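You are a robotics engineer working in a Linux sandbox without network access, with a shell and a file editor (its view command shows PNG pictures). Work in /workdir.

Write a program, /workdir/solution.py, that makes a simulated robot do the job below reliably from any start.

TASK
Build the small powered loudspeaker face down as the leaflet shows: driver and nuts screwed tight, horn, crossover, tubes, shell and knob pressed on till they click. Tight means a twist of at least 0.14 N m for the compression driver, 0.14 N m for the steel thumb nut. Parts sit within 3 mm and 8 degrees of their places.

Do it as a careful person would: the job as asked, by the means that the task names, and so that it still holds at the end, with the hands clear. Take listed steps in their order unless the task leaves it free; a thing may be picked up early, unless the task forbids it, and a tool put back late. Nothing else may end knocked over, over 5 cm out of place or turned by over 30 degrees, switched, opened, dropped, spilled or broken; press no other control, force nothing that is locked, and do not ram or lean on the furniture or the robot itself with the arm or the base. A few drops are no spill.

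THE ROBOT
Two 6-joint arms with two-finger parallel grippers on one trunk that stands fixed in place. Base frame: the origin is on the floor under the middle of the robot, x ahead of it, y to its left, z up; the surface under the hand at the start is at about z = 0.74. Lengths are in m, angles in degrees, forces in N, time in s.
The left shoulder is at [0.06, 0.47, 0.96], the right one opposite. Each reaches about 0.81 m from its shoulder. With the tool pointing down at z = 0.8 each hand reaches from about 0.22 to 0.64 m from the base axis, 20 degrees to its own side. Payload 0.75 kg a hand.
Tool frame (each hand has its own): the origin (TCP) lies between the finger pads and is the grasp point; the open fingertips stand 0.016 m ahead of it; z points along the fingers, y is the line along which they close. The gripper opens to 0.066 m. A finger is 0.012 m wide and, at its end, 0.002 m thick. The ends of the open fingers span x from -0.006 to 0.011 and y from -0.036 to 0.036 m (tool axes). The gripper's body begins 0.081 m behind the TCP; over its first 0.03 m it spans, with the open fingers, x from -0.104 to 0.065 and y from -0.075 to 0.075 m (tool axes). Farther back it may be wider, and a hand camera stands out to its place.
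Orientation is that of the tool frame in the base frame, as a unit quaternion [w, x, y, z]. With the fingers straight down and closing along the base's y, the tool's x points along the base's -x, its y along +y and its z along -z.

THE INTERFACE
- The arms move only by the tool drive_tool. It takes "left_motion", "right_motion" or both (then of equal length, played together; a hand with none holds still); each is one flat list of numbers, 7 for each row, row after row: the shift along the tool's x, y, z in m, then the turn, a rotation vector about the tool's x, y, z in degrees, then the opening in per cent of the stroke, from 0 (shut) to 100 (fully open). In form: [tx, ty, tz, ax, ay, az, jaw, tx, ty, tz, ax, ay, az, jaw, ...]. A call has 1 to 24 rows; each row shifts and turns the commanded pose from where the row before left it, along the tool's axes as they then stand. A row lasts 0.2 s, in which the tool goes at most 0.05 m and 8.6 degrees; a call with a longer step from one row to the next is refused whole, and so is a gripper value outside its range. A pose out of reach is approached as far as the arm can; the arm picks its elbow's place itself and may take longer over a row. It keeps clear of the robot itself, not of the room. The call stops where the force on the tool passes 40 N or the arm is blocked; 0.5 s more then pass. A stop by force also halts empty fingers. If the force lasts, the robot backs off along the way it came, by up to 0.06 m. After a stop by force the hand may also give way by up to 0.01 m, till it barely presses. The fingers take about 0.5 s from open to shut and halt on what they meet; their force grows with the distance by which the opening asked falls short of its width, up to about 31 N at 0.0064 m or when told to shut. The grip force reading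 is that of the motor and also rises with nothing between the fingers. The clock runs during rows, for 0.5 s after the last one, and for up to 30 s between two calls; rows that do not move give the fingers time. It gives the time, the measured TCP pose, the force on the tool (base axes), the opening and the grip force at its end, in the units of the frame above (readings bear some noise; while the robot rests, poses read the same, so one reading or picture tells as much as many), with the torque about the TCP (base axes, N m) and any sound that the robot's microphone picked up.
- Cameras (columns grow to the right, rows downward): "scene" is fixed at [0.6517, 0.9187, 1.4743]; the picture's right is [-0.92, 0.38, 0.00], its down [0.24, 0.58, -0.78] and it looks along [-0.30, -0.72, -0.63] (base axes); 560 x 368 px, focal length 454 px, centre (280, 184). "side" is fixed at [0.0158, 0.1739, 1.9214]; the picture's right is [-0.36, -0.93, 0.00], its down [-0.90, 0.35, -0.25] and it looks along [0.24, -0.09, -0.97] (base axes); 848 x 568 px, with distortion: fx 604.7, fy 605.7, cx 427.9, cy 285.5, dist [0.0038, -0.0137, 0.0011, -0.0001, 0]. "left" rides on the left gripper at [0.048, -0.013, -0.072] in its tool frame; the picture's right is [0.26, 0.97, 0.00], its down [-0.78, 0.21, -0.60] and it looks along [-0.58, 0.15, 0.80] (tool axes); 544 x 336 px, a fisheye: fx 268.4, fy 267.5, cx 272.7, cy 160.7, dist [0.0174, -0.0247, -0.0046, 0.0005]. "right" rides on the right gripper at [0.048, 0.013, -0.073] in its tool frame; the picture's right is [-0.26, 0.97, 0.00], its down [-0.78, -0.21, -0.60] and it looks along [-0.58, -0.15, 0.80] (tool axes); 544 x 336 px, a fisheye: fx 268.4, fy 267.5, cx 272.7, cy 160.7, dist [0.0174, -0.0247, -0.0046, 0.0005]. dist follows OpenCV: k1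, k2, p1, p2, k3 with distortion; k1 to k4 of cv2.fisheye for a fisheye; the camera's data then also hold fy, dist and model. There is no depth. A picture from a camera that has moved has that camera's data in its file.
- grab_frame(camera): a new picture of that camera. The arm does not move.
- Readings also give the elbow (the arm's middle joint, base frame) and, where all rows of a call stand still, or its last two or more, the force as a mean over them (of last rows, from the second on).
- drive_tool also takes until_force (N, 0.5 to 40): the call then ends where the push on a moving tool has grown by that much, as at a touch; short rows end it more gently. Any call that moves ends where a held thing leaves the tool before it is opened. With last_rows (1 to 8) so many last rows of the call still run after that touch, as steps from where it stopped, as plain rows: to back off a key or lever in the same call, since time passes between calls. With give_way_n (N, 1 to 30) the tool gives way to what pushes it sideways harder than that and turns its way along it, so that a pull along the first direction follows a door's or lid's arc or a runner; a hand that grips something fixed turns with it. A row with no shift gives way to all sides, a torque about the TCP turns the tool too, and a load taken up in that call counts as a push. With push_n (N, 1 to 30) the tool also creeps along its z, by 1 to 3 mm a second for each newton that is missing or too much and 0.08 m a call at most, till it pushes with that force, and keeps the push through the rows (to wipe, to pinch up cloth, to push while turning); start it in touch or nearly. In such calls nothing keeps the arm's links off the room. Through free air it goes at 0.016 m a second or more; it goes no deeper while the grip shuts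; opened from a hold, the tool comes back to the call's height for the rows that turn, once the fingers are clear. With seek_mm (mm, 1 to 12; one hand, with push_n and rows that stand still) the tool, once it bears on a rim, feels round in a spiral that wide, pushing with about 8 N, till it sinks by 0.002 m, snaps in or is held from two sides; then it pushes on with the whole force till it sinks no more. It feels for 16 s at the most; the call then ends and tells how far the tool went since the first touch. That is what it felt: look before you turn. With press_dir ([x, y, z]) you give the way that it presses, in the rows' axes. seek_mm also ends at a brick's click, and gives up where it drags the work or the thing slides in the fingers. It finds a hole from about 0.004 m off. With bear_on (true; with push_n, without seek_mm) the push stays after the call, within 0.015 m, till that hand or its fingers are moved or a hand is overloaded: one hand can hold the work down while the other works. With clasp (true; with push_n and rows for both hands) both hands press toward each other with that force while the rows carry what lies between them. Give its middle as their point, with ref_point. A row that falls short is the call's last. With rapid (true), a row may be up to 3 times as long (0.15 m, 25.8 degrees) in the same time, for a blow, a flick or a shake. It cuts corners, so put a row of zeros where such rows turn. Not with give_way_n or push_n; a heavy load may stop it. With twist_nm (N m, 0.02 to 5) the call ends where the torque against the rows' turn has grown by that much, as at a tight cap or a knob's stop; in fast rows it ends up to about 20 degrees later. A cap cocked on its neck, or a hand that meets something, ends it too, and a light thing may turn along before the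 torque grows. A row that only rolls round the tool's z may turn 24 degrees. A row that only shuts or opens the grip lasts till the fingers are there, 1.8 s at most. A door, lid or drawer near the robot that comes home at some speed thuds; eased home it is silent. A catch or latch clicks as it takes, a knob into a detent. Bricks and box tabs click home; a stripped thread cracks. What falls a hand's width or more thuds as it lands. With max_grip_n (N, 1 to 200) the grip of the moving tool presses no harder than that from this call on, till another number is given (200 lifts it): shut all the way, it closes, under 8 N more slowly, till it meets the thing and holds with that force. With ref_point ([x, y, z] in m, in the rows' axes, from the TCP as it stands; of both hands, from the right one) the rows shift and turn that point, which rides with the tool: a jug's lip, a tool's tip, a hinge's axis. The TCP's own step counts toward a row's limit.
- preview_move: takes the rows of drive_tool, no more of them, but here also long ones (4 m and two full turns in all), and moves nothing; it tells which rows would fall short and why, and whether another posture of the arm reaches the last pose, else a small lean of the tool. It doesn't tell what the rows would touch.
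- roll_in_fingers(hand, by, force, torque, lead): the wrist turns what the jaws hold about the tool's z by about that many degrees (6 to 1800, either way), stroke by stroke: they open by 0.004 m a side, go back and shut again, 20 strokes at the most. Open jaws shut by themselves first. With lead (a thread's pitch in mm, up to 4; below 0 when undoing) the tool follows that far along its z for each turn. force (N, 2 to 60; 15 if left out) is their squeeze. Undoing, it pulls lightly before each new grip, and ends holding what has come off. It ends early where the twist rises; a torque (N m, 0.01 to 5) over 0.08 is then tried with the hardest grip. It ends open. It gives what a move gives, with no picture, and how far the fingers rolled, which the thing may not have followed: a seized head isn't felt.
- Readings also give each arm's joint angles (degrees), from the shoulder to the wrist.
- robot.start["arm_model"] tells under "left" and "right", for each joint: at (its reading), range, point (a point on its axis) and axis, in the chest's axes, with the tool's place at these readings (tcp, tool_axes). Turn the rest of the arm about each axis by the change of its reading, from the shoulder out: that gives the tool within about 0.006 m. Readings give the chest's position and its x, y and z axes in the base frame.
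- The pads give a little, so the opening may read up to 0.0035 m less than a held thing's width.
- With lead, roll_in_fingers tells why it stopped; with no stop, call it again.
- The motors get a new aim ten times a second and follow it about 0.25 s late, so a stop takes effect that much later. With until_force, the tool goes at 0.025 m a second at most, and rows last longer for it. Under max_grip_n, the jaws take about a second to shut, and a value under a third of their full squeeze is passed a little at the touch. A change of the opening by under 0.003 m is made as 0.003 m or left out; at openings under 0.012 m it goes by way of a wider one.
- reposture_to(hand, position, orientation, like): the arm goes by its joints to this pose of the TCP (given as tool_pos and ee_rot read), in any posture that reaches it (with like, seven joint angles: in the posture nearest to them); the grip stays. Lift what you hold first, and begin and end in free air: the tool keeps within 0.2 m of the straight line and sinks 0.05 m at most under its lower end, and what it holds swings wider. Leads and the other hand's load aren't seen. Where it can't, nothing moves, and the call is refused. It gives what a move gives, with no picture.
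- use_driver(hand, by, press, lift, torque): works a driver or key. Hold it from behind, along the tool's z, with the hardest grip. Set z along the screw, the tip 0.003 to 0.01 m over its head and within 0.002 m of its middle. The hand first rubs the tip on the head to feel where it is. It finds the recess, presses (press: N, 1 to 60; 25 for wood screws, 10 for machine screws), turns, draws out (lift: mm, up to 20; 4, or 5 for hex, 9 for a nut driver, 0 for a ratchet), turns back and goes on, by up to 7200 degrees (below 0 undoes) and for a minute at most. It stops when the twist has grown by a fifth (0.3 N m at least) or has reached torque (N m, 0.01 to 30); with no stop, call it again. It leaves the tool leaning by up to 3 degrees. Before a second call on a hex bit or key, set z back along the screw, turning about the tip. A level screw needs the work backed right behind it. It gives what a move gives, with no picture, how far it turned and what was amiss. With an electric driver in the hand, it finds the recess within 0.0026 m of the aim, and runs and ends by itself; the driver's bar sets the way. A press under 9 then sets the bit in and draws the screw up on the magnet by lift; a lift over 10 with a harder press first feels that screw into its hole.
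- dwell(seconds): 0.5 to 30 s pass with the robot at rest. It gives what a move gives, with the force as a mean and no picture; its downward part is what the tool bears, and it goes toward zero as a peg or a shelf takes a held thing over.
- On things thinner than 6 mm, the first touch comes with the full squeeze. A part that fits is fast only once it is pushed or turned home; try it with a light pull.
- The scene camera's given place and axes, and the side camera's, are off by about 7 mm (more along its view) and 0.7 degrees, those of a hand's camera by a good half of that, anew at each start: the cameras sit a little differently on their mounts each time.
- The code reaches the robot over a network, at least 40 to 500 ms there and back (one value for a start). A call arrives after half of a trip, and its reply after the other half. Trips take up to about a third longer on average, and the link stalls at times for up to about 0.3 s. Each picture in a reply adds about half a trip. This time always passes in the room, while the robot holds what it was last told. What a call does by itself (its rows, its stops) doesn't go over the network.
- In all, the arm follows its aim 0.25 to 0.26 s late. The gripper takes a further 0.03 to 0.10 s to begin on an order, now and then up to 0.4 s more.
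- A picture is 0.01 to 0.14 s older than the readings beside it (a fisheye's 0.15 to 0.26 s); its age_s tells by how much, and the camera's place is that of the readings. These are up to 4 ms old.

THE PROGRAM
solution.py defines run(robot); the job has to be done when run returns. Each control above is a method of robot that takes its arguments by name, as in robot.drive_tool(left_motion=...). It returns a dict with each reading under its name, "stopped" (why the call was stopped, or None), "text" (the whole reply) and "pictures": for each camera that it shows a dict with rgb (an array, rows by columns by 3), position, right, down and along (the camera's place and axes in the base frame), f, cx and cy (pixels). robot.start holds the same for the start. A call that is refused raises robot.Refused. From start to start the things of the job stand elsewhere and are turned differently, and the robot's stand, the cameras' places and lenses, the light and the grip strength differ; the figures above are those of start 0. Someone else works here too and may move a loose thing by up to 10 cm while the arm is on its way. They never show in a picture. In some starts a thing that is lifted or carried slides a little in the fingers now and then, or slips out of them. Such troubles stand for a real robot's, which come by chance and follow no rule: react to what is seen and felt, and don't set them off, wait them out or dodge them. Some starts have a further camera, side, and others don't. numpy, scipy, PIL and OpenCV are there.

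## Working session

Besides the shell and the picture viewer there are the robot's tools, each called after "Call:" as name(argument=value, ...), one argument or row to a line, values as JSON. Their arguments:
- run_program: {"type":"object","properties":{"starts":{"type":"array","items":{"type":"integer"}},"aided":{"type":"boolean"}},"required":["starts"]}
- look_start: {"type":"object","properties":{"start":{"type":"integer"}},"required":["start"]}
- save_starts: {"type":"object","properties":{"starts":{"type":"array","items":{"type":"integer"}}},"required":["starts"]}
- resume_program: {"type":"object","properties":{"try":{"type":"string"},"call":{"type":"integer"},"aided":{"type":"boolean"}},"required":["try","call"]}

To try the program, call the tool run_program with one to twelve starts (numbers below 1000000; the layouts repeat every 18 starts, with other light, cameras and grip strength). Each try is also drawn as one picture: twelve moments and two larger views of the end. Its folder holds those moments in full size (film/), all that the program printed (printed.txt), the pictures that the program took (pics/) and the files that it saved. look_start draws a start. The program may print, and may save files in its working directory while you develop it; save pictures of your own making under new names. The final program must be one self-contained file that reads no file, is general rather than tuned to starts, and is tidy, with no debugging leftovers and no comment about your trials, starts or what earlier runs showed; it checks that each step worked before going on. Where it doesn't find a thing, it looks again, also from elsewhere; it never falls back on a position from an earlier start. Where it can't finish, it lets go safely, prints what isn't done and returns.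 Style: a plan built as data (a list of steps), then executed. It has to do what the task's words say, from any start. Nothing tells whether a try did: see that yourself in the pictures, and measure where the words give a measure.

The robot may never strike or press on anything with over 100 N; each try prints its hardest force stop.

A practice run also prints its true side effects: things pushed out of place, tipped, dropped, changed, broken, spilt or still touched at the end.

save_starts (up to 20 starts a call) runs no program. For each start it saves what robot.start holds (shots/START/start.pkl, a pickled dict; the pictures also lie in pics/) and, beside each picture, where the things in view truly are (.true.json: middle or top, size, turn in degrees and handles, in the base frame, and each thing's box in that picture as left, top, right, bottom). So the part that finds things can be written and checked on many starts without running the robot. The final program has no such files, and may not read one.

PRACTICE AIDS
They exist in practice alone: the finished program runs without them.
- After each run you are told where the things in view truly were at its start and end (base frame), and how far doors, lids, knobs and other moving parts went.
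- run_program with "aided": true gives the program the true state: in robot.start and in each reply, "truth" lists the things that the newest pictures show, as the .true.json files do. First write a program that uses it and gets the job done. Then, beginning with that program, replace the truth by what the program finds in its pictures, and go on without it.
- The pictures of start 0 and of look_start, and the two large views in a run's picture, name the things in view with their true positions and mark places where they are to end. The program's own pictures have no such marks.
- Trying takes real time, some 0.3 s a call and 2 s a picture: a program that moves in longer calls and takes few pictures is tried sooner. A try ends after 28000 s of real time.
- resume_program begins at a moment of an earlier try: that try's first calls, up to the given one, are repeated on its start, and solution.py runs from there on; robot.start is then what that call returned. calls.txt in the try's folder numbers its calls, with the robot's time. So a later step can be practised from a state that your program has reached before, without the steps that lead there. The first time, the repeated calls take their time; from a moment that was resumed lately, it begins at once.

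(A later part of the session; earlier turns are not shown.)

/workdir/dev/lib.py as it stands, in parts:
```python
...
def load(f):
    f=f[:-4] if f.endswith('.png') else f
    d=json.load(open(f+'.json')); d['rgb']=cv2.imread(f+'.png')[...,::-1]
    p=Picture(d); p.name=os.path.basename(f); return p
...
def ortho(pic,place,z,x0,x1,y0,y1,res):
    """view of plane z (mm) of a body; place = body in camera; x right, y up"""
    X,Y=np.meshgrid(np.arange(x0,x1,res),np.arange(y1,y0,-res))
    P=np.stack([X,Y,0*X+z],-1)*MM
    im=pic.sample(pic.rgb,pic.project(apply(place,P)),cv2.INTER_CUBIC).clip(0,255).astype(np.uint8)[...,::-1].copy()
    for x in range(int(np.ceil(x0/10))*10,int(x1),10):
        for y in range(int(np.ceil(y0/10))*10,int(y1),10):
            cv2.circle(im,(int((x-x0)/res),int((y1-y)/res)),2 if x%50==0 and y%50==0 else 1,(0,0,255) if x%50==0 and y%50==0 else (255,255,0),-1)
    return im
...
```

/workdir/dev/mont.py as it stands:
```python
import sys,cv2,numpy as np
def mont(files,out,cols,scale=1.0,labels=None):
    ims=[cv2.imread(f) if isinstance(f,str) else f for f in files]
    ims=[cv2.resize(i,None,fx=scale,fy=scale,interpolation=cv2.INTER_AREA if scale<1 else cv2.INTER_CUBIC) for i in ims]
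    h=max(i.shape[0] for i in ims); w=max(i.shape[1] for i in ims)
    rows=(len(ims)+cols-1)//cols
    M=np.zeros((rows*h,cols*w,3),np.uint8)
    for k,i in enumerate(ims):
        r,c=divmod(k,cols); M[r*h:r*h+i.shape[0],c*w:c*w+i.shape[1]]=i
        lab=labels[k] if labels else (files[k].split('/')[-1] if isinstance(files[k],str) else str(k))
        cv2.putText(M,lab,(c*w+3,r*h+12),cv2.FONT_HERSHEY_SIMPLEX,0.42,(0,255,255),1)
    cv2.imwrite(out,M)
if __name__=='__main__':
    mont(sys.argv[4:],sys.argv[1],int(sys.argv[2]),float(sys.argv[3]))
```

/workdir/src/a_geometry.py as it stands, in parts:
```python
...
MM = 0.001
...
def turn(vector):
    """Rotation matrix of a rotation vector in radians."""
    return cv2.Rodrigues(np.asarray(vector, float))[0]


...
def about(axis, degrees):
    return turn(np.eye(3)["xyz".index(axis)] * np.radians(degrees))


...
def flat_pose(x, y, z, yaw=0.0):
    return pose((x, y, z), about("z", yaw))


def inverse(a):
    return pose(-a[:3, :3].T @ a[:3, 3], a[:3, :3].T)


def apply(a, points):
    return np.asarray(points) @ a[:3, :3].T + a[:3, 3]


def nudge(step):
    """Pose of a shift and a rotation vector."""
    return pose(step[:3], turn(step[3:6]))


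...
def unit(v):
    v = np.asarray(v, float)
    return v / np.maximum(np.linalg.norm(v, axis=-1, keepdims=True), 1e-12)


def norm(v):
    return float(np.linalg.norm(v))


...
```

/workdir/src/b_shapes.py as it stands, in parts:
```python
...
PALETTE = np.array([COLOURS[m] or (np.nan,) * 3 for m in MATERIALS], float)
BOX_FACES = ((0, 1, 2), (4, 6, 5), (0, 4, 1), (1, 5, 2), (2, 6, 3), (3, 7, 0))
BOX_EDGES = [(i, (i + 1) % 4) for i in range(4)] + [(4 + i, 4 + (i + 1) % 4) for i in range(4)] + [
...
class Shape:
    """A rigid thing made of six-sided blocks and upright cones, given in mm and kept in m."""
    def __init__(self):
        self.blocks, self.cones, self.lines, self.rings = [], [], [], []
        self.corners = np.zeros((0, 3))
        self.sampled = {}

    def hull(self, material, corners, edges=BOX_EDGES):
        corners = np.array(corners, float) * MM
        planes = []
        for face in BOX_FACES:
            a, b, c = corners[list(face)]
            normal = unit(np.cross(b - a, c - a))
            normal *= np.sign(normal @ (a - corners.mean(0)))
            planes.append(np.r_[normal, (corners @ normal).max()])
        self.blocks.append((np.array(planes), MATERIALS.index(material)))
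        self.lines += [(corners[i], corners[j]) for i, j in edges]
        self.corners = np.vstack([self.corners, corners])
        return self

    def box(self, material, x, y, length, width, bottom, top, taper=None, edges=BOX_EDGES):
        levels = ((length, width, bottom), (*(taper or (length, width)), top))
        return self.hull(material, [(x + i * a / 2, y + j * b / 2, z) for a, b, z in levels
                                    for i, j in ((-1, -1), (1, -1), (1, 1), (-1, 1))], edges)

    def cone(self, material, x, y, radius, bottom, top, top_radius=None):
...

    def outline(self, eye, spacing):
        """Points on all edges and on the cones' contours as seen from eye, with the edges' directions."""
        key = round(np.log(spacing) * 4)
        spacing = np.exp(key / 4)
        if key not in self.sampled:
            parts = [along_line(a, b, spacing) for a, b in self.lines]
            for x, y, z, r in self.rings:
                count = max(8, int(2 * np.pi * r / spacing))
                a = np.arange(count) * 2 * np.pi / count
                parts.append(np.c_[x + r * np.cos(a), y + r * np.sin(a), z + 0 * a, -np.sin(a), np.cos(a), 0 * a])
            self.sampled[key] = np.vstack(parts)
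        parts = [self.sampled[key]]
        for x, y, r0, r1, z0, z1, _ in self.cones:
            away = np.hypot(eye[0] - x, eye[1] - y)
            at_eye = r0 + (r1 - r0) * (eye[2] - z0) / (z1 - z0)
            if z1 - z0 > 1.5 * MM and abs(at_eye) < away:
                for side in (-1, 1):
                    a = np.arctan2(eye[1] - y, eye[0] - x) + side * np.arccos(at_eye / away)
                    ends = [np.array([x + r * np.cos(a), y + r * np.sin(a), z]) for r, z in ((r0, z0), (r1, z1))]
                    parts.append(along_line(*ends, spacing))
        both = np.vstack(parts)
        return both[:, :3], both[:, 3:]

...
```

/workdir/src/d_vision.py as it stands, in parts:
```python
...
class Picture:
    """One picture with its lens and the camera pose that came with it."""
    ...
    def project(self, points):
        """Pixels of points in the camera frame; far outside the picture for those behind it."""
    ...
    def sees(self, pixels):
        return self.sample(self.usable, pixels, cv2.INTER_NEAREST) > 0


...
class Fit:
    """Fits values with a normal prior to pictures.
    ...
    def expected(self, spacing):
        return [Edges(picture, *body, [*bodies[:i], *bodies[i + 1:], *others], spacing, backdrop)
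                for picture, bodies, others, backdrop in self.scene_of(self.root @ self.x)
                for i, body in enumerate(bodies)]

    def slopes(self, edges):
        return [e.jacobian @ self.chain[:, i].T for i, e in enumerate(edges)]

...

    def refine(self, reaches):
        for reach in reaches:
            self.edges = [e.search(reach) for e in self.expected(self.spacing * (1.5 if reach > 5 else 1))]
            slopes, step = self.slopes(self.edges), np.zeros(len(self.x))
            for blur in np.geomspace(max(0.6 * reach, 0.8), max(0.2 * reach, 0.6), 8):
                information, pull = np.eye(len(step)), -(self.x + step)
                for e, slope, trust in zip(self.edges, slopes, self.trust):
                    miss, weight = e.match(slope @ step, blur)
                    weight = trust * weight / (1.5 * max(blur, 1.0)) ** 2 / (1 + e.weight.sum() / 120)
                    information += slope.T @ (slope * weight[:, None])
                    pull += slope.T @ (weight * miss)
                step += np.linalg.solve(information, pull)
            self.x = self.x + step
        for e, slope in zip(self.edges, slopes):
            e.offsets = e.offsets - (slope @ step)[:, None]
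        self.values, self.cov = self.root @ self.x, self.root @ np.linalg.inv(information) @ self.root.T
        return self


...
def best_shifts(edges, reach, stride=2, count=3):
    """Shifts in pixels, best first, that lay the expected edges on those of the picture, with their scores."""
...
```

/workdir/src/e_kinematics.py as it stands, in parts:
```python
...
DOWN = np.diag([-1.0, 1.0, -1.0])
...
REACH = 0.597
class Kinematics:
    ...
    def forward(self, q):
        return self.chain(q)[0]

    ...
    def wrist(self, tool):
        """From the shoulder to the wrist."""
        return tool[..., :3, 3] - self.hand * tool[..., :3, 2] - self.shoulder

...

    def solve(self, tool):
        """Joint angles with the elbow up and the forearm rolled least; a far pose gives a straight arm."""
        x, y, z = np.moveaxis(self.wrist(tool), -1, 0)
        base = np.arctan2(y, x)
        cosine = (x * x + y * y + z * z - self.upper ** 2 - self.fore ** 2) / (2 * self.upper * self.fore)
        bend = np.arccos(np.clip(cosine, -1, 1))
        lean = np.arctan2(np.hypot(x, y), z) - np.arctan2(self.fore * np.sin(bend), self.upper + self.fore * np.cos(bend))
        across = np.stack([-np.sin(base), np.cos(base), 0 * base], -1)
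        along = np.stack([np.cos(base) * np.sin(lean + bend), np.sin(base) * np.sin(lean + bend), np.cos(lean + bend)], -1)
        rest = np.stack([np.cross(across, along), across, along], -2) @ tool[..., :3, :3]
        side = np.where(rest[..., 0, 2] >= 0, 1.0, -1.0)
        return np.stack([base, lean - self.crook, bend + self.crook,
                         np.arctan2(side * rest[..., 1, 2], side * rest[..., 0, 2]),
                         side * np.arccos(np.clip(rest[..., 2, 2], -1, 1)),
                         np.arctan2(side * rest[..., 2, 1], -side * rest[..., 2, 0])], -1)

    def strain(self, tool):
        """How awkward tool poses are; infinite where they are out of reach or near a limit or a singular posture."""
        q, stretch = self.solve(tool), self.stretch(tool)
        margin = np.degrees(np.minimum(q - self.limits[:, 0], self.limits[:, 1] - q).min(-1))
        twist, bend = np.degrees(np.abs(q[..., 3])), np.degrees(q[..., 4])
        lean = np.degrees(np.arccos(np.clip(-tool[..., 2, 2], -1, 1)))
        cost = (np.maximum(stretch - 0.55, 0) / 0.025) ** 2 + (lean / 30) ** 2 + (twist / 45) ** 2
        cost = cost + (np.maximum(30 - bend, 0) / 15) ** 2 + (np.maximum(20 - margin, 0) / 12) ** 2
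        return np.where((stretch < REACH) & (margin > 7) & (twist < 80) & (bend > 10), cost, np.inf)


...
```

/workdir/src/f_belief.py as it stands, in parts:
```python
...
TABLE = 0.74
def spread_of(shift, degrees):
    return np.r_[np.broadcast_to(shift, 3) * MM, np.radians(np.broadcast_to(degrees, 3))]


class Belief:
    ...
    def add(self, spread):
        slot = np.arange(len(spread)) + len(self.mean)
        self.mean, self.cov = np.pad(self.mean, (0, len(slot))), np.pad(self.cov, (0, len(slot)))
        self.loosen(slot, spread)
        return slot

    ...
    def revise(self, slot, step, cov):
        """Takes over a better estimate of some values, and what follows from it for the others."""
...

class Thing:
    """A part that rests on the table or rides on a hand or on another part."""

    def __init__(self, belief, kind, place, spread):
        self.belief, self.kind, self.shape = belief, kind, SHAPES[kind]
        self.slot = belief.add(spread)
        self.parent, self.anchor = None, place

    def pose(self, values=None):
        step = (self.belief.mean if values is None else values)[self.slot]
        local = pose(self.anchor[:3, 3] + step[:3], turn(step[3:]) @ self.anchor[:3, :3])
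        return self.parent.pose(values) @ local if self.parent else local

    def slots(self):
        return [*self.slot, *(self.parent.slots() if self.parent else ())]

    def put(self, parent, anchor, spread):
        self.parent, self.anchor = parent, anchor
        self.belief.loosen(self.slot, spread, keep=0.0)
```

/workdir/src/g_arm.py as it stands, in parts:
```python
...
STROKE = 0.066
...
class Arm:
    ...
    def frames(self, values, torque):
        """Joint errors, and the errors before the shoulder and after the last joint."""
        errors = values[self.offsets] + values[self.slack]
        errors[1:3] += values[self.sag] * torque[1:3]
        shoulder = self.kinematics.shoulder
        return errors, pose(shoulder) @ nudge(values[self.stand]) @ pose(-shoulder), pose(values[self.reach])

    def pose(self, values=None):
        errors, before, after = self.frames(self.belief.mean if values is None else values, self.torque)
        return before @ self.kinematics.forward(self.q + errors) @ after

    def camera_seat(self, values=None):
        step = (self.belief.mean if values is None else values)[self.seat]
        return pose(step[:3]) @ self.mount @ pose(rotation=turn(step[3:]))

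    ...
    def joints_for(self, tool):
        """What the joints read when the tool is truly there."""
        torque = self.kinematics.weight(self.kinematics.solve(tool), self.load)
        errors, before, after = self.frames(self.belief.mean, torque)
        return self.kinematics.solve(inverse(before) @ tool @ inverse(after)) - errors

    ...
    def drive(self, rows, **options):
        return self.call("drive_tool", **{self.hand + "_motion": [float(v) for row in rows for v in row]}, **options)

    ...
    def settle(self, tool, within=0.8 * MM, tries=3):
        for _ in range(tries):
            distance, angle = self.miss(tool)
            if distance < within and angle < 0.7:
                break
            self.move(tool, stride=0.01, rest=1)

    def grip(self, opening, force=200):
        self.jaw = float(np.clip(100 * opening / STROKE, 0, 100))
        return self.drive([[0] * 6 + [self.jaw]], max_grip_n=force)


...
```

View /workdir/view/a.png

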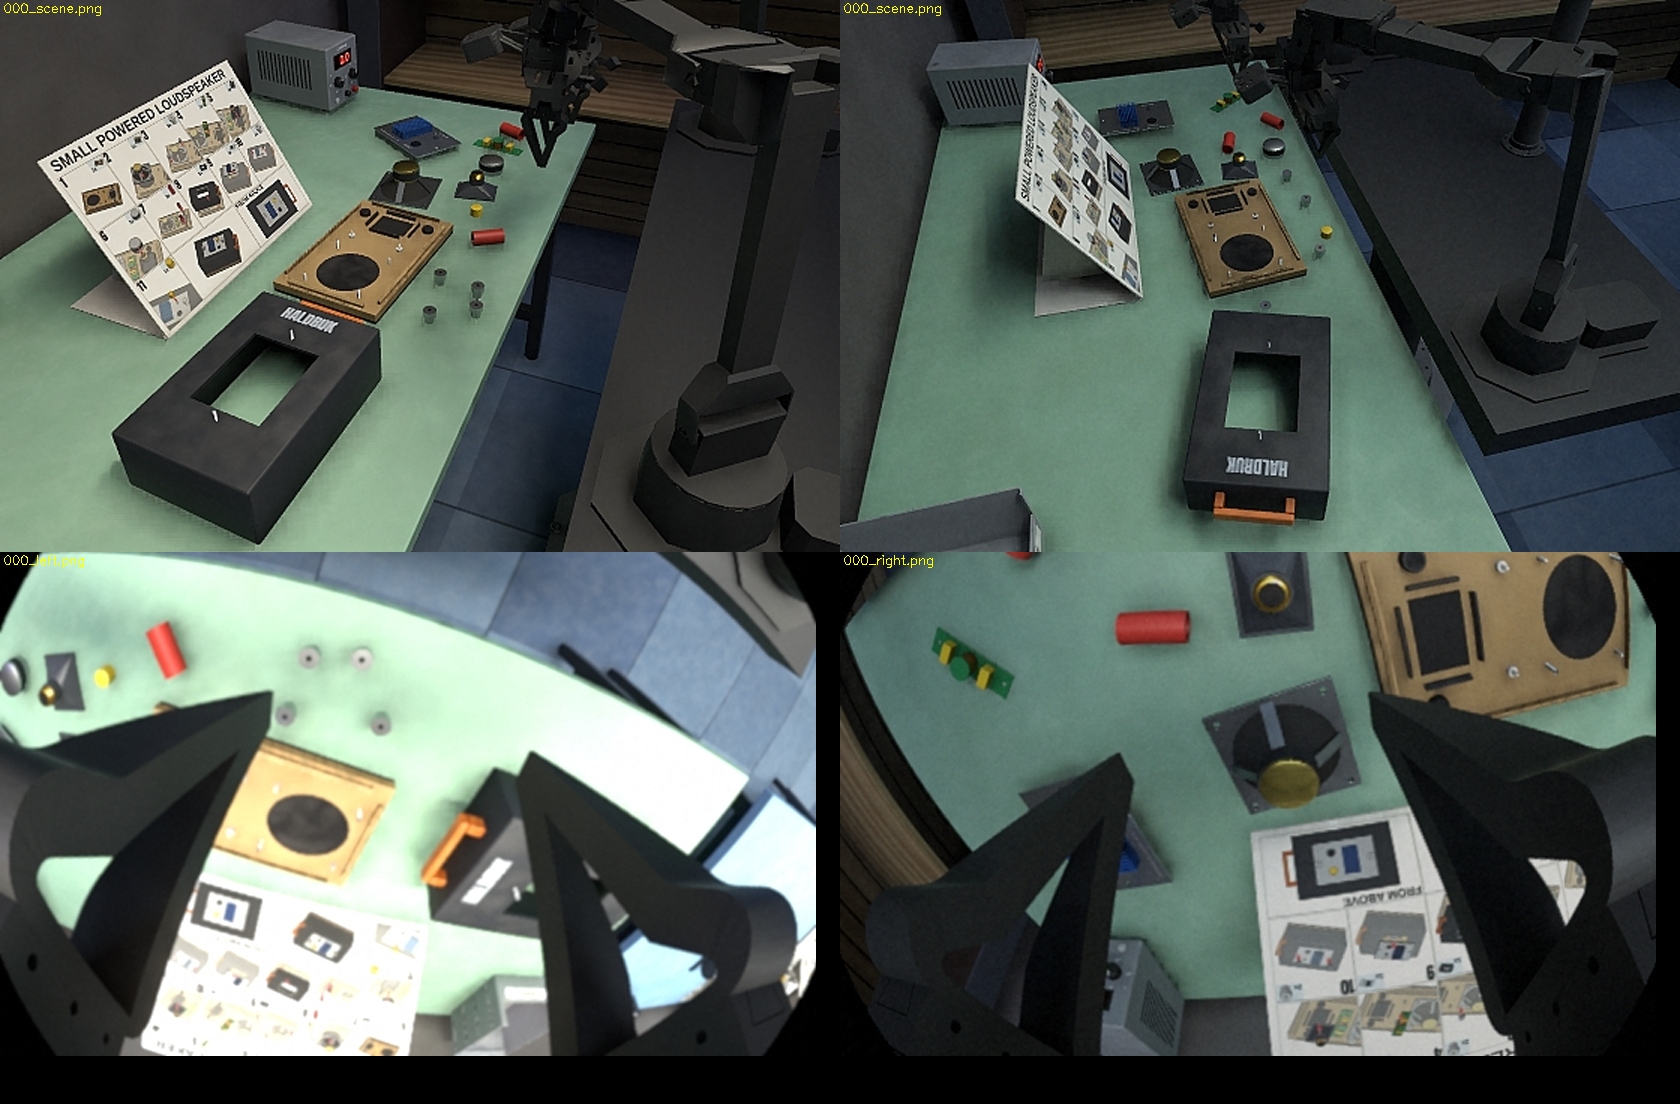

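```bash
cd /workdir/dev; cat > s1.py <<'E'
from lib import *
ims=[]
for s,c in((8,'scene'),(5,'scene'),(0,'side'),(5,'side')):
    p=load(f'/workdir/shots/{s}/pics/000_{c}.png')
    im=ortho(p,inverse(p.read),833,-150,450,-700,700,2.0); im=np.clip(im*1.0,0,255); im=(255*(im/255)**.6).astype(np.uint8)
    ims.append(im)
cv2.imwrite('/workdir/view/a.png',np.hstack(ims))
E
sed -i 's/for x in range(int(np.ceil(x0\/10))\*10,int(x1),10):/st=10 if res<1 else 50\n    for x in range(int(np.ceil(x0\/st))*st,int(x1),st):/; s/for y in range(int(np.ceil(y0\/10))\*10,int(y1),10):/for y in range(int(np.ceil(y0\/st))*st,int(y1),st):/' lib.py; python3 s1.py; python3 -c "import numpy,scipy,cv2;print(numpy.__version__,scipy.__version__,cv2.__version__)"
```

```text
2.3.5 1.16.1 4.12.0
```

View /workdir/view/a.png

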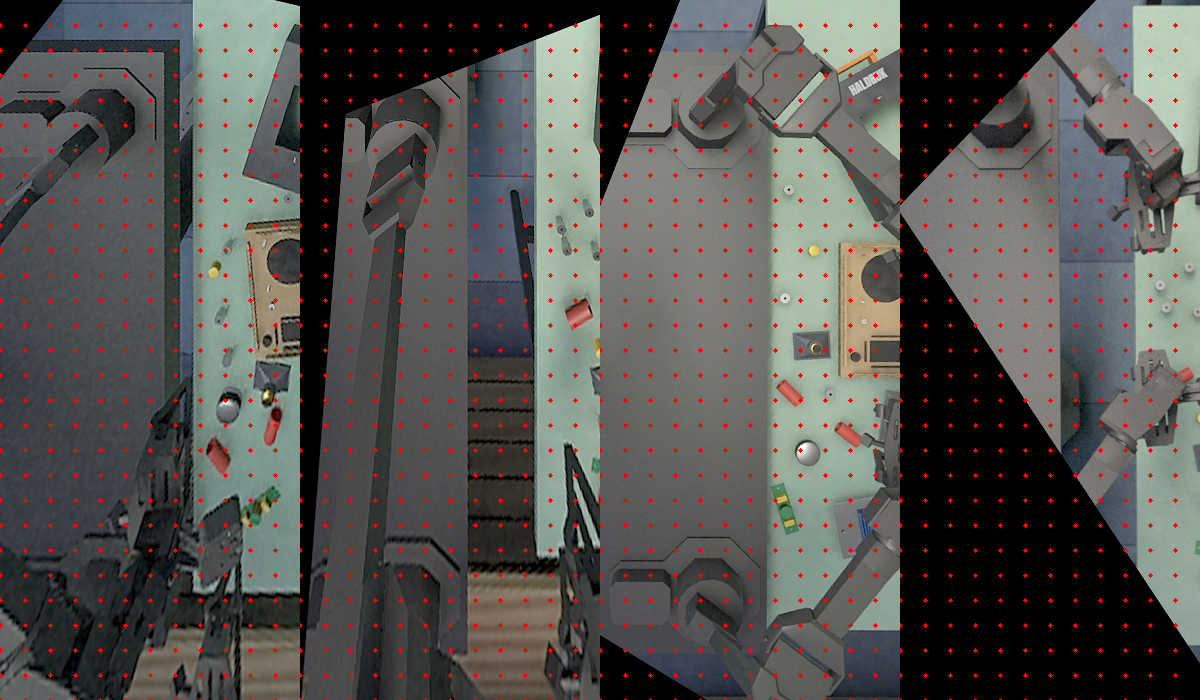

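```bash
cd /workdir; python3 - <<'E'
import re
def sub(f,a,b,n=1):
    s=open(f).read(); assert a in s,(f,a); open(f,'w').write(s.replace(a,b,n))
sub('src/a_geometry.py','''def nudge(step):''','''def lifted(a, height):
    return pose((0, 0, height)) @ a


def backed(tool, distance):
    return tool @ pose((0, 0, -distance))


def nudge(step):''')
f='src/b_shapes.py'
sub(f,'''BOX_FACES = ((0, 1, 2), (4, 6, 5), (0, 4, 1), (1, 5, 2), (2, 6, 3), (3, 7, 0))''','''BOX_FACES = ((0, 1, 2, 3), (4, 5, 6, 7), (0, 1, 5, 4), (1, 2, 6, 5), (2, 3, 7, 6), (3, 0, 4, 7))''')
sub(f,'''self.blocks, self.cones, self.lines, self.rings = [], [], [], []''','''self.blocks, self.faces, self.cones, self.lines, self.rings = [], [], [], [], []''')
sub(f,'''        self.sampled = {}
''','''        self.sampled, self.skins = {}, {}
''')
sub(f,'''            a, b, c = corners[list(face)]
            normal = unit(np.cross(b - a, c - a))
''','''            a, b, c, d = corners[list(face)]
            self.faces.append((a, b, c, d))
            normal = unit(np.cross(c - a, d - b))
''')
sub(f,'''    def outline(self, eye, spacing):''','''    def skin(self, spacing):
        """Points all over the surface."""
        def shares(length):
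            return np.linspace(0, 1, int(length / spacing) + 2)[:, None]

        if spacing not in self.skins:
            parts = []
            for a, b, c, d in self.faces:
                u, v = shares(max(norm(b - a), norm(c - d))), shares(max(norm(d - a), norm(c - b)))[:, None]
                parts.append(((1 - v) * (a + u * (b - a)) + v * (d + u * (c - d))).reshape(-1, 3))
            for x, y, r0, r1, z0, z1, _ in self.cones:
                profile = np.array([(0, z0), (r0, z0), (r1, z1), (0, z1)])
                for r, z in np.vstack([a + shares(norm(b - a)) * (b - a) for a, b in zip(profile, profile[1:])]):
                    angles = 2 * np.pi * shares(2 * np.pi * r)
                    parts.append(np.c_[x + r * np.cos(angles), y + r * np.sin(angles), z + 0 * angles])
            self.skins[spacing] = np.vstack(parts)
        return self.skins[spacing]

    def outline(self, eye, spacing):''')
f='src/e_kinematics.py'
sub(f,'''    def solve(self, tool):''','''    def within(self, tool):
        """The pose, drawn level toward the shoulder as far as it is out of reach."""
        x, y, z = self.wrist(tool)
        spare = min(np.sqrt(REACH ** 2 - z * z) / np.hypot(x, y) - 1, 0)
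        return pose((spare * x, spare * y, 0)) @ tool

    def solve(self, tool):''')
sub(f,'''        return np.where((stretch < REACH) & (margin > 7) & (twist < 80) & (bend > 10), cost, np.inf)''','''        wrist = self.wrist(tool)
        ahead = (wrist[..., 0] > 0.03) & (np.hypot(wrist[..., 0], wrist[..., 1]) > 0.13)
        return np.where(ahead & (stretch < REACH) & (margin > 7) & (twist < 80) & (bend > 10), cost, np.inf)''')
f='src/f_belief.py'
s=open(f).read(); s=s[:s.index('class Thing:')]+'''class Thing:
    """A part that rests on the table or rides on a hand or on another part."""

    def __init__(self, belief, kind, place, spread):
        self.belief, self.kind = belief, kind
        self.slot = belief.add(spread)
        self.put(None, place, spread)

    @property
    def shape(self):
        return SHAPES[self.kind]

    def put(self, parent, anchor, spread, pivot=None):
        """Starts a new estimate of its pose in the parent's frame; it may be off by turns about the pivot."""
        self.parent, self.anchor, self.pivot = parent, anchor, anchor[:3, 3] if pivot is None else np.array(pivot)
        self.belief.loosen(self.slot, spread, keep=0.0)

    def local(self, values=None):
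        step = (self.belief.mean if values is None else values)[self.slot]
        rotation = turn(step[3:])
        return pose(step[:3] + self.pivot - rotation @ self.pivot, rotation) @ self.anchor

    def pose(self, values=None):
        return self.parent.pose(values) @ self.local(values) if self.parent else self.local(values)

    def slots(self):
        return [*self.slot, *(self.parent.slots() if self.parent else ())]

    def root(self):
        return self.parent.root() if isinstance(self.parent, Thing) else self

    def loosen(self, shift, degrees):
        self.belief.loosen(self.slot, spread_of(shift, degrees))

    def may_slide(self, shift, degrees):
        self.loosen((shift, shift, 0), (0, 0, degrees))
'''
open(f,'w').write(s)
f='src/g_arm.py'
sub(f,'''    def pose(self, values=None):
        errors, before, after = self.frames(self.belief.mean if values is None else values, self.torque)
        return before @ self.kinematics.forward(self.q + errors) @ after
''','''    def pose(self, values=None, q=None):
        errors, before, after = self.frames(self.belief.mean if values is None else values, self.torque)
        return before @ self.kinematics.forward((self.q if q is None else q) + errors) @ after
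''')
sub(f,'''    def grip(self, opening, force=200):
        self.jaw = float(np.clip(100 * opening / STROKE, 0, 100))
        return self.drive([[0] * 6 + [self.jaw]], max_grip_n=force)
''','''    def aim_jaws(self, opening):
        self.jaw = float(np.clip(100 * opening / STROKE, 0, 100))

    def still(self, rows, **options):
        return self.drive([[0] * 6 + [self.jaw]] * rows, **options)

    def grip(self, opening, force=200):
        self.aim_jaws(opening)
        return self.still(1, max_grip_n=force)

    def press(self, force, rows=4, **options):
        """Creeps straight down till the tool pushes with this force."""
        here, lower = (self.kinematics.forward(self.joints_for(lifted(self.pose(), -depth))) for depth in (0, 0.01))
        down = unit((inverse(here) @ lower)[:3, 3])
        return self.still(rows, push_n=force, press_dir=down.tolist(), **options)
''')
f='src/d_vision.py'
sub(f,'''    def refine(self, reaches):''','''    def settle(self):
        """Refines the values, first by a coarse search if they are vague; false if too little is in view."""
        edges = self.expected(2 * self.spacing)
        slope = np.vstack(self.slopes(edges))
        if sum(e.weight.sum() for e in edges) < 3:
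            return False
        doubt = np.sqrt(np.square(slope).sum(1).mean())
        if doubt > 3:
            results = []
            for shift, _ in best_shifts([e for e in edges if len(e)], int(min(3.5 * doubt, 45)), 2 + (doubt > 6), 2):
                self.shift(edges, [shift] * len(edges))
                results.append((self.refine((int(min(doubt + 3, 12)), 5, 3)).support(), self.x, self.edges))
            _, self.x, self.edges = max(results, key=lambda result: result[0])
        else:
            self.refine((7, 3) if doubt > 1.2 else (4,))
        self.trust[:] = [np.clip(5 * e.support() - 0.75, 0, 1) for e in self.edges]
        self.refine((2,))
        return True

    def support(self):
        return sum(e.support() * e.weight.sum() for e in self.edges) / max(self.weight(), 1e-6)

    def weight(self):
        return sum(e.weight.sum() for e in self.edges)

    def refine(self, reaches):''')
E
cat > src/h_eyes.py <<'E'
# ---------------------------------------------------------------- looking

POOR_MATCH, GOOD_MATCH = 0.33, 0.5


class Eyes:
    """Takes pictures with the hand cameras and fits the belief to them."""

    def __init__(self, robot, belief, things):
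        self.robot, self.belief, self.things = robot, belief, things

    def grab(self, arm):
        return Picture(self.robot.grab_frame(camera=arm.hand)["pictures"][arm.hand])

    @staticmethod
    def fingers(arm, values=None):
        tool = inverse(arm.camera_seat(values))
        apart = pose((0, arm.opening / 2, 0))
        return [(FINGER, tool @ apart), (FINGER, tool @ MIRROR @ apart)]

    def in_view(self, arm, picture):
        camera = inverse(arm.camera())
        return [t for t in self.things if picture.sees(picture.project(apply(camera @ t.pose(), t.shape.corners))).any()]

    def fitter(self, arm, picture, group, others=(), looser=np.zeros(6)):
        """A fit of a group of things, or of the fingers if it is empty, and the values that it works on."""
        slot = np.unique([*arm.seat, *(i for thing in group for i in (*thing.slots(), *arm.slots()))])
        cov = self.belief.cov[np.ix_(slot, slot)]
        if group:
            own = np.searchsorted(slot, group[0].root().slot)
            cov[own, own] += looser ** 2
        camera = inverse(arm.camera())
        hiding = [(t.shape, camera @ t.pose()) for t in others] + (self.fingers(arm) if group else [])

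        def scene_of(step):
            values = self.belief.mean.copy()
            values[slot] += step
            view = inverse(arm.camera(values))
            bodies = [(t.shape, view @ t.pose(values)) for t in group] or self.fingers(arm, values)
            return [(picture, bodies, hiding, "table")]

        return slot, Fit(scene_of, cov)

    def find_seat(self, arm, picture):
        """Finds from the fingers how the camera sits on the hand."""
        slot, fit = self.fitter(arm, picture, [])
        results = []
        for offset in np.vstack([np.zeros(3), 4 * MM * np.eye(3), -4 * MM * np.eye(3)]):
            fit.x = np.linalg.solve(fit.root, np.r_[offset, 0, 0, 0])
            results.append((fit.refine((20, 10, 4, 2)).support(), fit.values, fit.cov))
        self.belief.revise(slot, *max(results, key=lambda result: result[0])[1:])

    def match(self, arm, picture, group, others, insist):
        """Fits a rigid group of things; if told to insist, also further off than they were thought to be."""
        slot, fit = self.fitter(arm, picture, group, others)
        if not fit.settle():
            return {}
        if insist and fit.support() < GOOD_MATCH and fit.weight() > 15:
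            root = group[0].root()
            looser = spread_of(4, 8) if root.parent else spread_of((9, 9, 0), (0, 0, 5))
            _, wider = self.fitter(arm, picture, group, others, looser)
            if wider.settle() and wider.support() > max(POOR_MATCH, fit.support()) + 0.1:
                self.belief.loosen(root.slot, looser)
                fit = wider
        if fit.support() > POOR_MATCH:
            self.belief.revise(slot, fit.values, fit.cov)
        return {thing: edges for thing, edges in zip(group, fit.edges) if edges.weight.sum() > 5}

    def absorb(self, arm, picture):
        """Fits the belief to a picture; gives the edges of each thing that it should show."""
        things, eye, groups, seen = self.in_view(arm, picture), arm.camera()[:3, 3], {}, {}
        for thing in things:
            groups.setdefault(thing.root(), []).append(thing)
        distance = {root: np.linalg.norm(apply(root.pose(), root.shape.corners) - eye, axis=1).min() for root in groups}
        size = {root: norm(np.ptp(root.shape.corners, axis=0)) / distance[root] for root in groups}
        for rank, root in enumerate(sorted(groups, key=lambda root: (root is not arm.held, -size[root]))):
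            if rank < 2 or distance[root] < 0.3 or rank < 6 and distance[root] < 0.45:
                root.may_slide(0.1, 0.05)
                others = [thing for thing in things if thing.root() is not root]
                seen.update(self.match(arm, picture, groups[root], others, distance[root] < 0.25))
        return seen

    def look(self, arm):
        return self.absorb(arm, self.grab(arm))
E
cat > src/i_room.py <<'E'
# ---------------------------------------------------------------- room

CELL = 2 * MM
CORNER, CELLS = np.array([-0.1, -0.9]), (560, 900)
STAND_FRONT, STAND_TOP = 0.18, 0.833
HAND_BODY = Shape().box("finger", -19.5, 0, 169, 150, -140, -81).cone("finger", 0, 0, 45, -240, -140)
HAND_CAMERA = Shape().box("finger", 0, 0, 30, 30, -30, 1)


def cells_of(points):
    index = np.rint((points[..., :2] - CORNER) / CELL).astype(int)
    return np.clip(index[..., 0], 0, CELLS[0] - 1), np.clip(index[..., 1], 0, CELLS[1] - 1)


def disc(radius):
    return cv2.getStructuringElement(cv2.MORPH_ELLIPSE, (2 * round(radius / CELL) + 1,) * 2)


def hand_cloud(arm, opening):
    """Points on the hand in the tool frame."""
    finger = FINGER.skin(4 * MM) + (0, opening / 2, 0)
    body = HAND_BODY.skin(10 * MM)
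    body = body[(body[:, 2] > -0.082) | (np.hypot(body[:, 0], body[:, 1]) > 0.04)]
    return np.vstack([finger, finger * (1, -1, 1), body, apply(arm.mount, HAND_CAMERA.skin(6 * MM))])


class Relief:
    """Heights of things over the table, seen from above."""

    def __init__(self, things, ground=None):
        self.heights = np.full(CELLS, TABLE, np.float32) if ground is None else ground.copy()
        for thing in things:
            points = apply(thing.pose(), thing.shape.skin(1.9 * MM))
            np.maximum.at(self.heights, cells_of(points), points[:, 2].astype(np.float32))
        self.grown = {}

    def clearance(self, places, cloud, margin):
        """Least height of a cloud of points, at each of the places, over all within the margin beside it."""
        if margin not in self.grown:
            self.grown[margin] = cv2.dilate(self.heights, disc(margin))
        places = np.reshape(places, (-1, 4, 4))
        result = np.zeros(len(places))
        for first in range(0, len(places), 64):
            some = places[first:first + 64]
            points = cloud @ some[:, :3, :3].transpose(0, 2, 1) + some[:, None, :3, 3]
            result[first:first + 64] = (points[..., 2] - self.grown[margin][cells_of(points)]).min(1)
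        return result

    def crowding(self, places, cloud):
        """A cost for coming near things; infinite for touching them."""
        places = np.reshape(places, (-1, 4, 4))
        cost, near = np.zeros(len(places)), np.arange(len(places))
        for margin, price in ((12 * MM, 1.0), (8 * MM, 3.0), (4 * MM, np.inf)):
            near = near[self.clearance(places[near], cloud, margin) < 2.5 * MM]
            cost[near] = price
        return cost


class Room:
    """Where the table top is, and how high all is that is no part of the job."""

    def __init__(self, things):
        self.things = things
        self.top = np.zeros(CELLS, bool)
        self.ground = np.full(CELLS, TABLE, np.float32)
        self.ground[:round((STAND_FRONT - CORNER[0]) / CELL)] = STAND_TOP

    def relief(self, *without):
        return Relief([thing for thing in self.things if thing.root() not in without], self.ground)

    def free(self, *without):
        """Distance of each cell from all that is not bare table."""
        bare = self.top & (self.relief(*without).heights < TABLE + MM)
        return cv2.distanceTransform(bare.astype(np.uint8), cv2.DIST_L2, 5) * CELL
E
cat > src/j_planner.py <<'E'
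# ---------------------------------------------------------------- planning

TILTS = np.arange(-48, 49, 8)
ROUND = 24


@dataclass(frozen=True)
class Handling:
    """How a part is held, in kg, mm and degrees."""
    mass: float
    width: float
    points: tuple
    depth: float
    turns: int
    azimuths: tuple = (0,)
    length: float = 0.0

    def opening(self):
        return min(self.width * MM + 18 * MM, STROKE)

    def grips(self):
        """Tool poses in the part's frame, apart from its symmetries."""
        return np.array([pose(np.array(point) * MM, about("z", azimuth) @ about("y", tilt) @ DOWN)
                         @ pose((-2.5 * MM, 0, -self.depth * MM))
                         for point in self.points for azimuth in self.azimuths for tilt in TILTS])

    def symmetries(self):
        ends = [np.eye(4)] + [pose((0, 0, self.length * MM), about("y", 180))] * (self.length > 0)
        return np.array([end @ flat_pose(0, 0, 0, 360 * i / self.turns) for end in ends for i in range(self.turns)])


HANDLING = {
    "woofer": Handling(0.55, 52, ((0, 0, 45),), 6, 4, tuple(range(0, 90, 15))),
    "nut": Handling(0.03, 21, ((0, 0, 17),), 8, ROUND),
    "crossover": Handling(0.05, 25, ((0, 0, 14),), 9, 2, (45, 60, 75, 90, 105, 120, 135)),
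    "horn": Handling(0.06, 30, ((0, 0, 30),), 9, 2, tuple(range(0, 180, 15))),
    "driver": Handling(0.2, 52, ((0, 0, 17),), 8, ROUND),
    "tube": Handling(0.01, 26, ((0, 0, 42),), 9, ROUND, length=55),
    "shell": Handling(0.4, 45, ((5, 72, 84), (5, -72, 84)), 4, 1, (0, 180)),
    "amplifier": Handling(0.25, 44, ((-18, 0, 26),), 9, 1, (90, 270)),
    "knob": Handling(0.01, 22, ((0, 0, 11),), 10, ROUND),
    "baffle": Handling(0.0, 5, tuple((x, y, 23) for x in (-20, 10) for y in (-86.7, 86.7)), 13, 1, (0, 180)),
}


@dataclass
class Leg:
    """One carry: the arm takes the thing with the tool at grip, in the thing's frame, and brings it to goal."""
    arm: Arm
    thing: Thing
    grip: np.ndarray
    goal: np.ndarray
    cost: float
    last: bool = True


def level(place):
    """A round thing's pose, turned about its axis so that y is level if it lies."""
    if abs(place[2, 2]) > 0.7:
        return place
    return place @ flat_pose(0, 0, 0, np.degrees(np.arctan2(place[2, 1], place[2, 0])))


class Planner:
    """Chooses arms, grips and places on the table."""

    def __init__(self, arms, room):
        self.arms, self.room = arms, room

    @staticmethod
    def strain(arm, tools):
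        """Cost of working at tool poses, with room to go up from them."""
        cost = np.maximum(arm.kinematics.strain(tools), arm.kinematics.strain(lifted(tools, 0.02)))
        return np.where(np.abs(tools[..., 2, 1]) < 0.2, cost, np.inf)

    def choices(self, arm, thing, place, relief, grips, rise=0.0):
        """For each grip, the least cost of holding the thing at a place, and the symmetric place that gives it."""
        handling = HANDLING[thing.kind]
        places = place @ handling.symmetries()
        tools = places[:, None] @ grips
        cost = self.strain(arm, tools)
        open_ = np.isfinite(cost)
        cost[open_] = np.maximum(cost[open_], self.strain(arm, lifted(tools[open_], rise)))
        cloud = hand_cloud(arm, handling.opening())
        open_ = np.isfinite(cost)
        cost[open_] += np.max([relief.crowding(backed(tools[open_], back), cloud) for back in (0, 0.02, 0.05)], 0)
        return cost.min(0), places[cost.argmin(0)]

    def takes(self, thing, relief):
        """For each arm the cost of each grip on the thing where it is, and that grip in the thing's frame."""
        handling, own, result = HANDLING[thing.kind], Relief([thing]), {}
        grips = handling.grips()
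        place = level(thing.pose()) if handling.turns == ROUND else thing.pose()
        for arm in self.arms:
            cost, places = self.choices(arm, thing, place, relief, grips)
            tools = places @ grips
            cost[own.clearance(tools, hand_cloud(arm, handling.opening()), 2 * MM) < MM] = np.inf
            result[arm] = cost, inverse(thing.pose()) @ tools
        return result

    def legs(self, thing, takes, goal, relief, rise=0.0):
        """The best carry to a goal for each arm that has one."""
        grips = HANDLING[thing.kind].grips()
        for arm, (cost, held) in takes.items():
            able = np.flatnonzero(np.isfinite(cost))
            if len(able):
                more, places = self.choices(arm, thing, goal, relief, grips[able], rise)
                best = np.argmin(cost[able] + more)
                if np.isfinite(more[best]):
                    grip = held[able[best]]
                    yield Leg(arm, thing, grip, places[best] @ grips[able[best]] @ inverse(grip), cost[able[best]] + more[best])

    def spots(self, thing, keep_out):
        """Poses in which the thing may rest on the table, with a cost for being cramped."""
        handling, free = HANDLING[thing.kind], np.minimum(self.room.free(thing), keep_out)
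        yaws = np.arange(0, 360 / handling.turns, 15)
        grid = np.array([(x, y) for x in np.arange(0.22, 0.7, 0.02) for y in np.arange(-0.64, 0.65, 0.02)])
        grid = grid[free[cells_of(grid)] > 0.03]
        places = np.array([flat_pose(x, y, TABLE, yaw) for x, y in grid for yaw in yaws]).reshape(-1, 4, 4)
        outline = cv2.convexHull(thing.shape.corners[:, :2].astype(np.float32))[:, 0]
        outline = np.vstack([outline + share * (np.roll(outline, 1, 0) - outline) for share in np.arange(8) / 8])
        points = np.vstack([outline, outline / 2]) @ places[:, :2, :2].transpose(0, 2, 1) + places[:, None, :2, 3]
        room = free[cells_of(points)].min(1)
        places, room = places[room > 0.015], room[room > 0.015]
        chosen = np.random.default_rng(0).permutation(len(places))[:1500]
        return places[chosen], (np.maximum(0.04 - room[chosen], 0) / 0.015) ** 2

    def rough(self, thing, places, costs):
        """Least cost of holding the thing at each place, given each arm's costs of the grips at the other end."""
        handling, best = HANDLING[thing.kind], np.full(len(places), np.inf)
        turned = places[:, None] @ handling.symmetries()[:handling.turns:1 + (handling.turns == ROUND)]
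        for arm, cost in costs.items():
            able = [i for i in np.argsort(cost)[:10] if np.isfinite(cost[i])]
            if able:
                strain = self.strain(arm, turned[:, :, None] @ handling.grips()[able]) + cost[able]
                best = np.minimum(best, strain.min((1, 2)))
        return best

    def route(self, thing, goal, rise=0.0, keep_out=np.inf, aside=False):
        """The first carry on the best way to a goal, or to a place on the table from which the goal is easy."""
        relief, grips = self.room.relief(thing), HANDLING[thing.kind].grips()
        takes = self.takes(thing, relief)
        found = [] if aside else list(self.legs(thing, takes, goal, relief, rise))
        if min((leg.cost for leg in found), default=np.inf) > 7:
            places, cramp = self.spots(thing, keep_out)
            gives = {arm: self.choices(arm, thing, goal, relief, grips, rise)[0] for arm in self.arms}
            later = np.minimum(self.rough(thing, places, gives), 40) + cramp + 4
            later += 3 * np.linalg.norm(places[:, :2, 3] - thing.pose()[:2, 3], axis=1)
            total = later + self.rough(thing, places, {arm: cost for arm, (cost, _) in takes.items()})
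            for i in [i for i in np.argsort(total)[:6] if np.isfinite(total[i])]:
                for leg in self.legs(thing, takes, places[i], relief):
                    leg.cost, leg.last = leg.cost + later[i], False
                    found.append(leg)
        return min(found, key=lambda leg: leg.cost, default=None)
E
```

```text
(no output)
```

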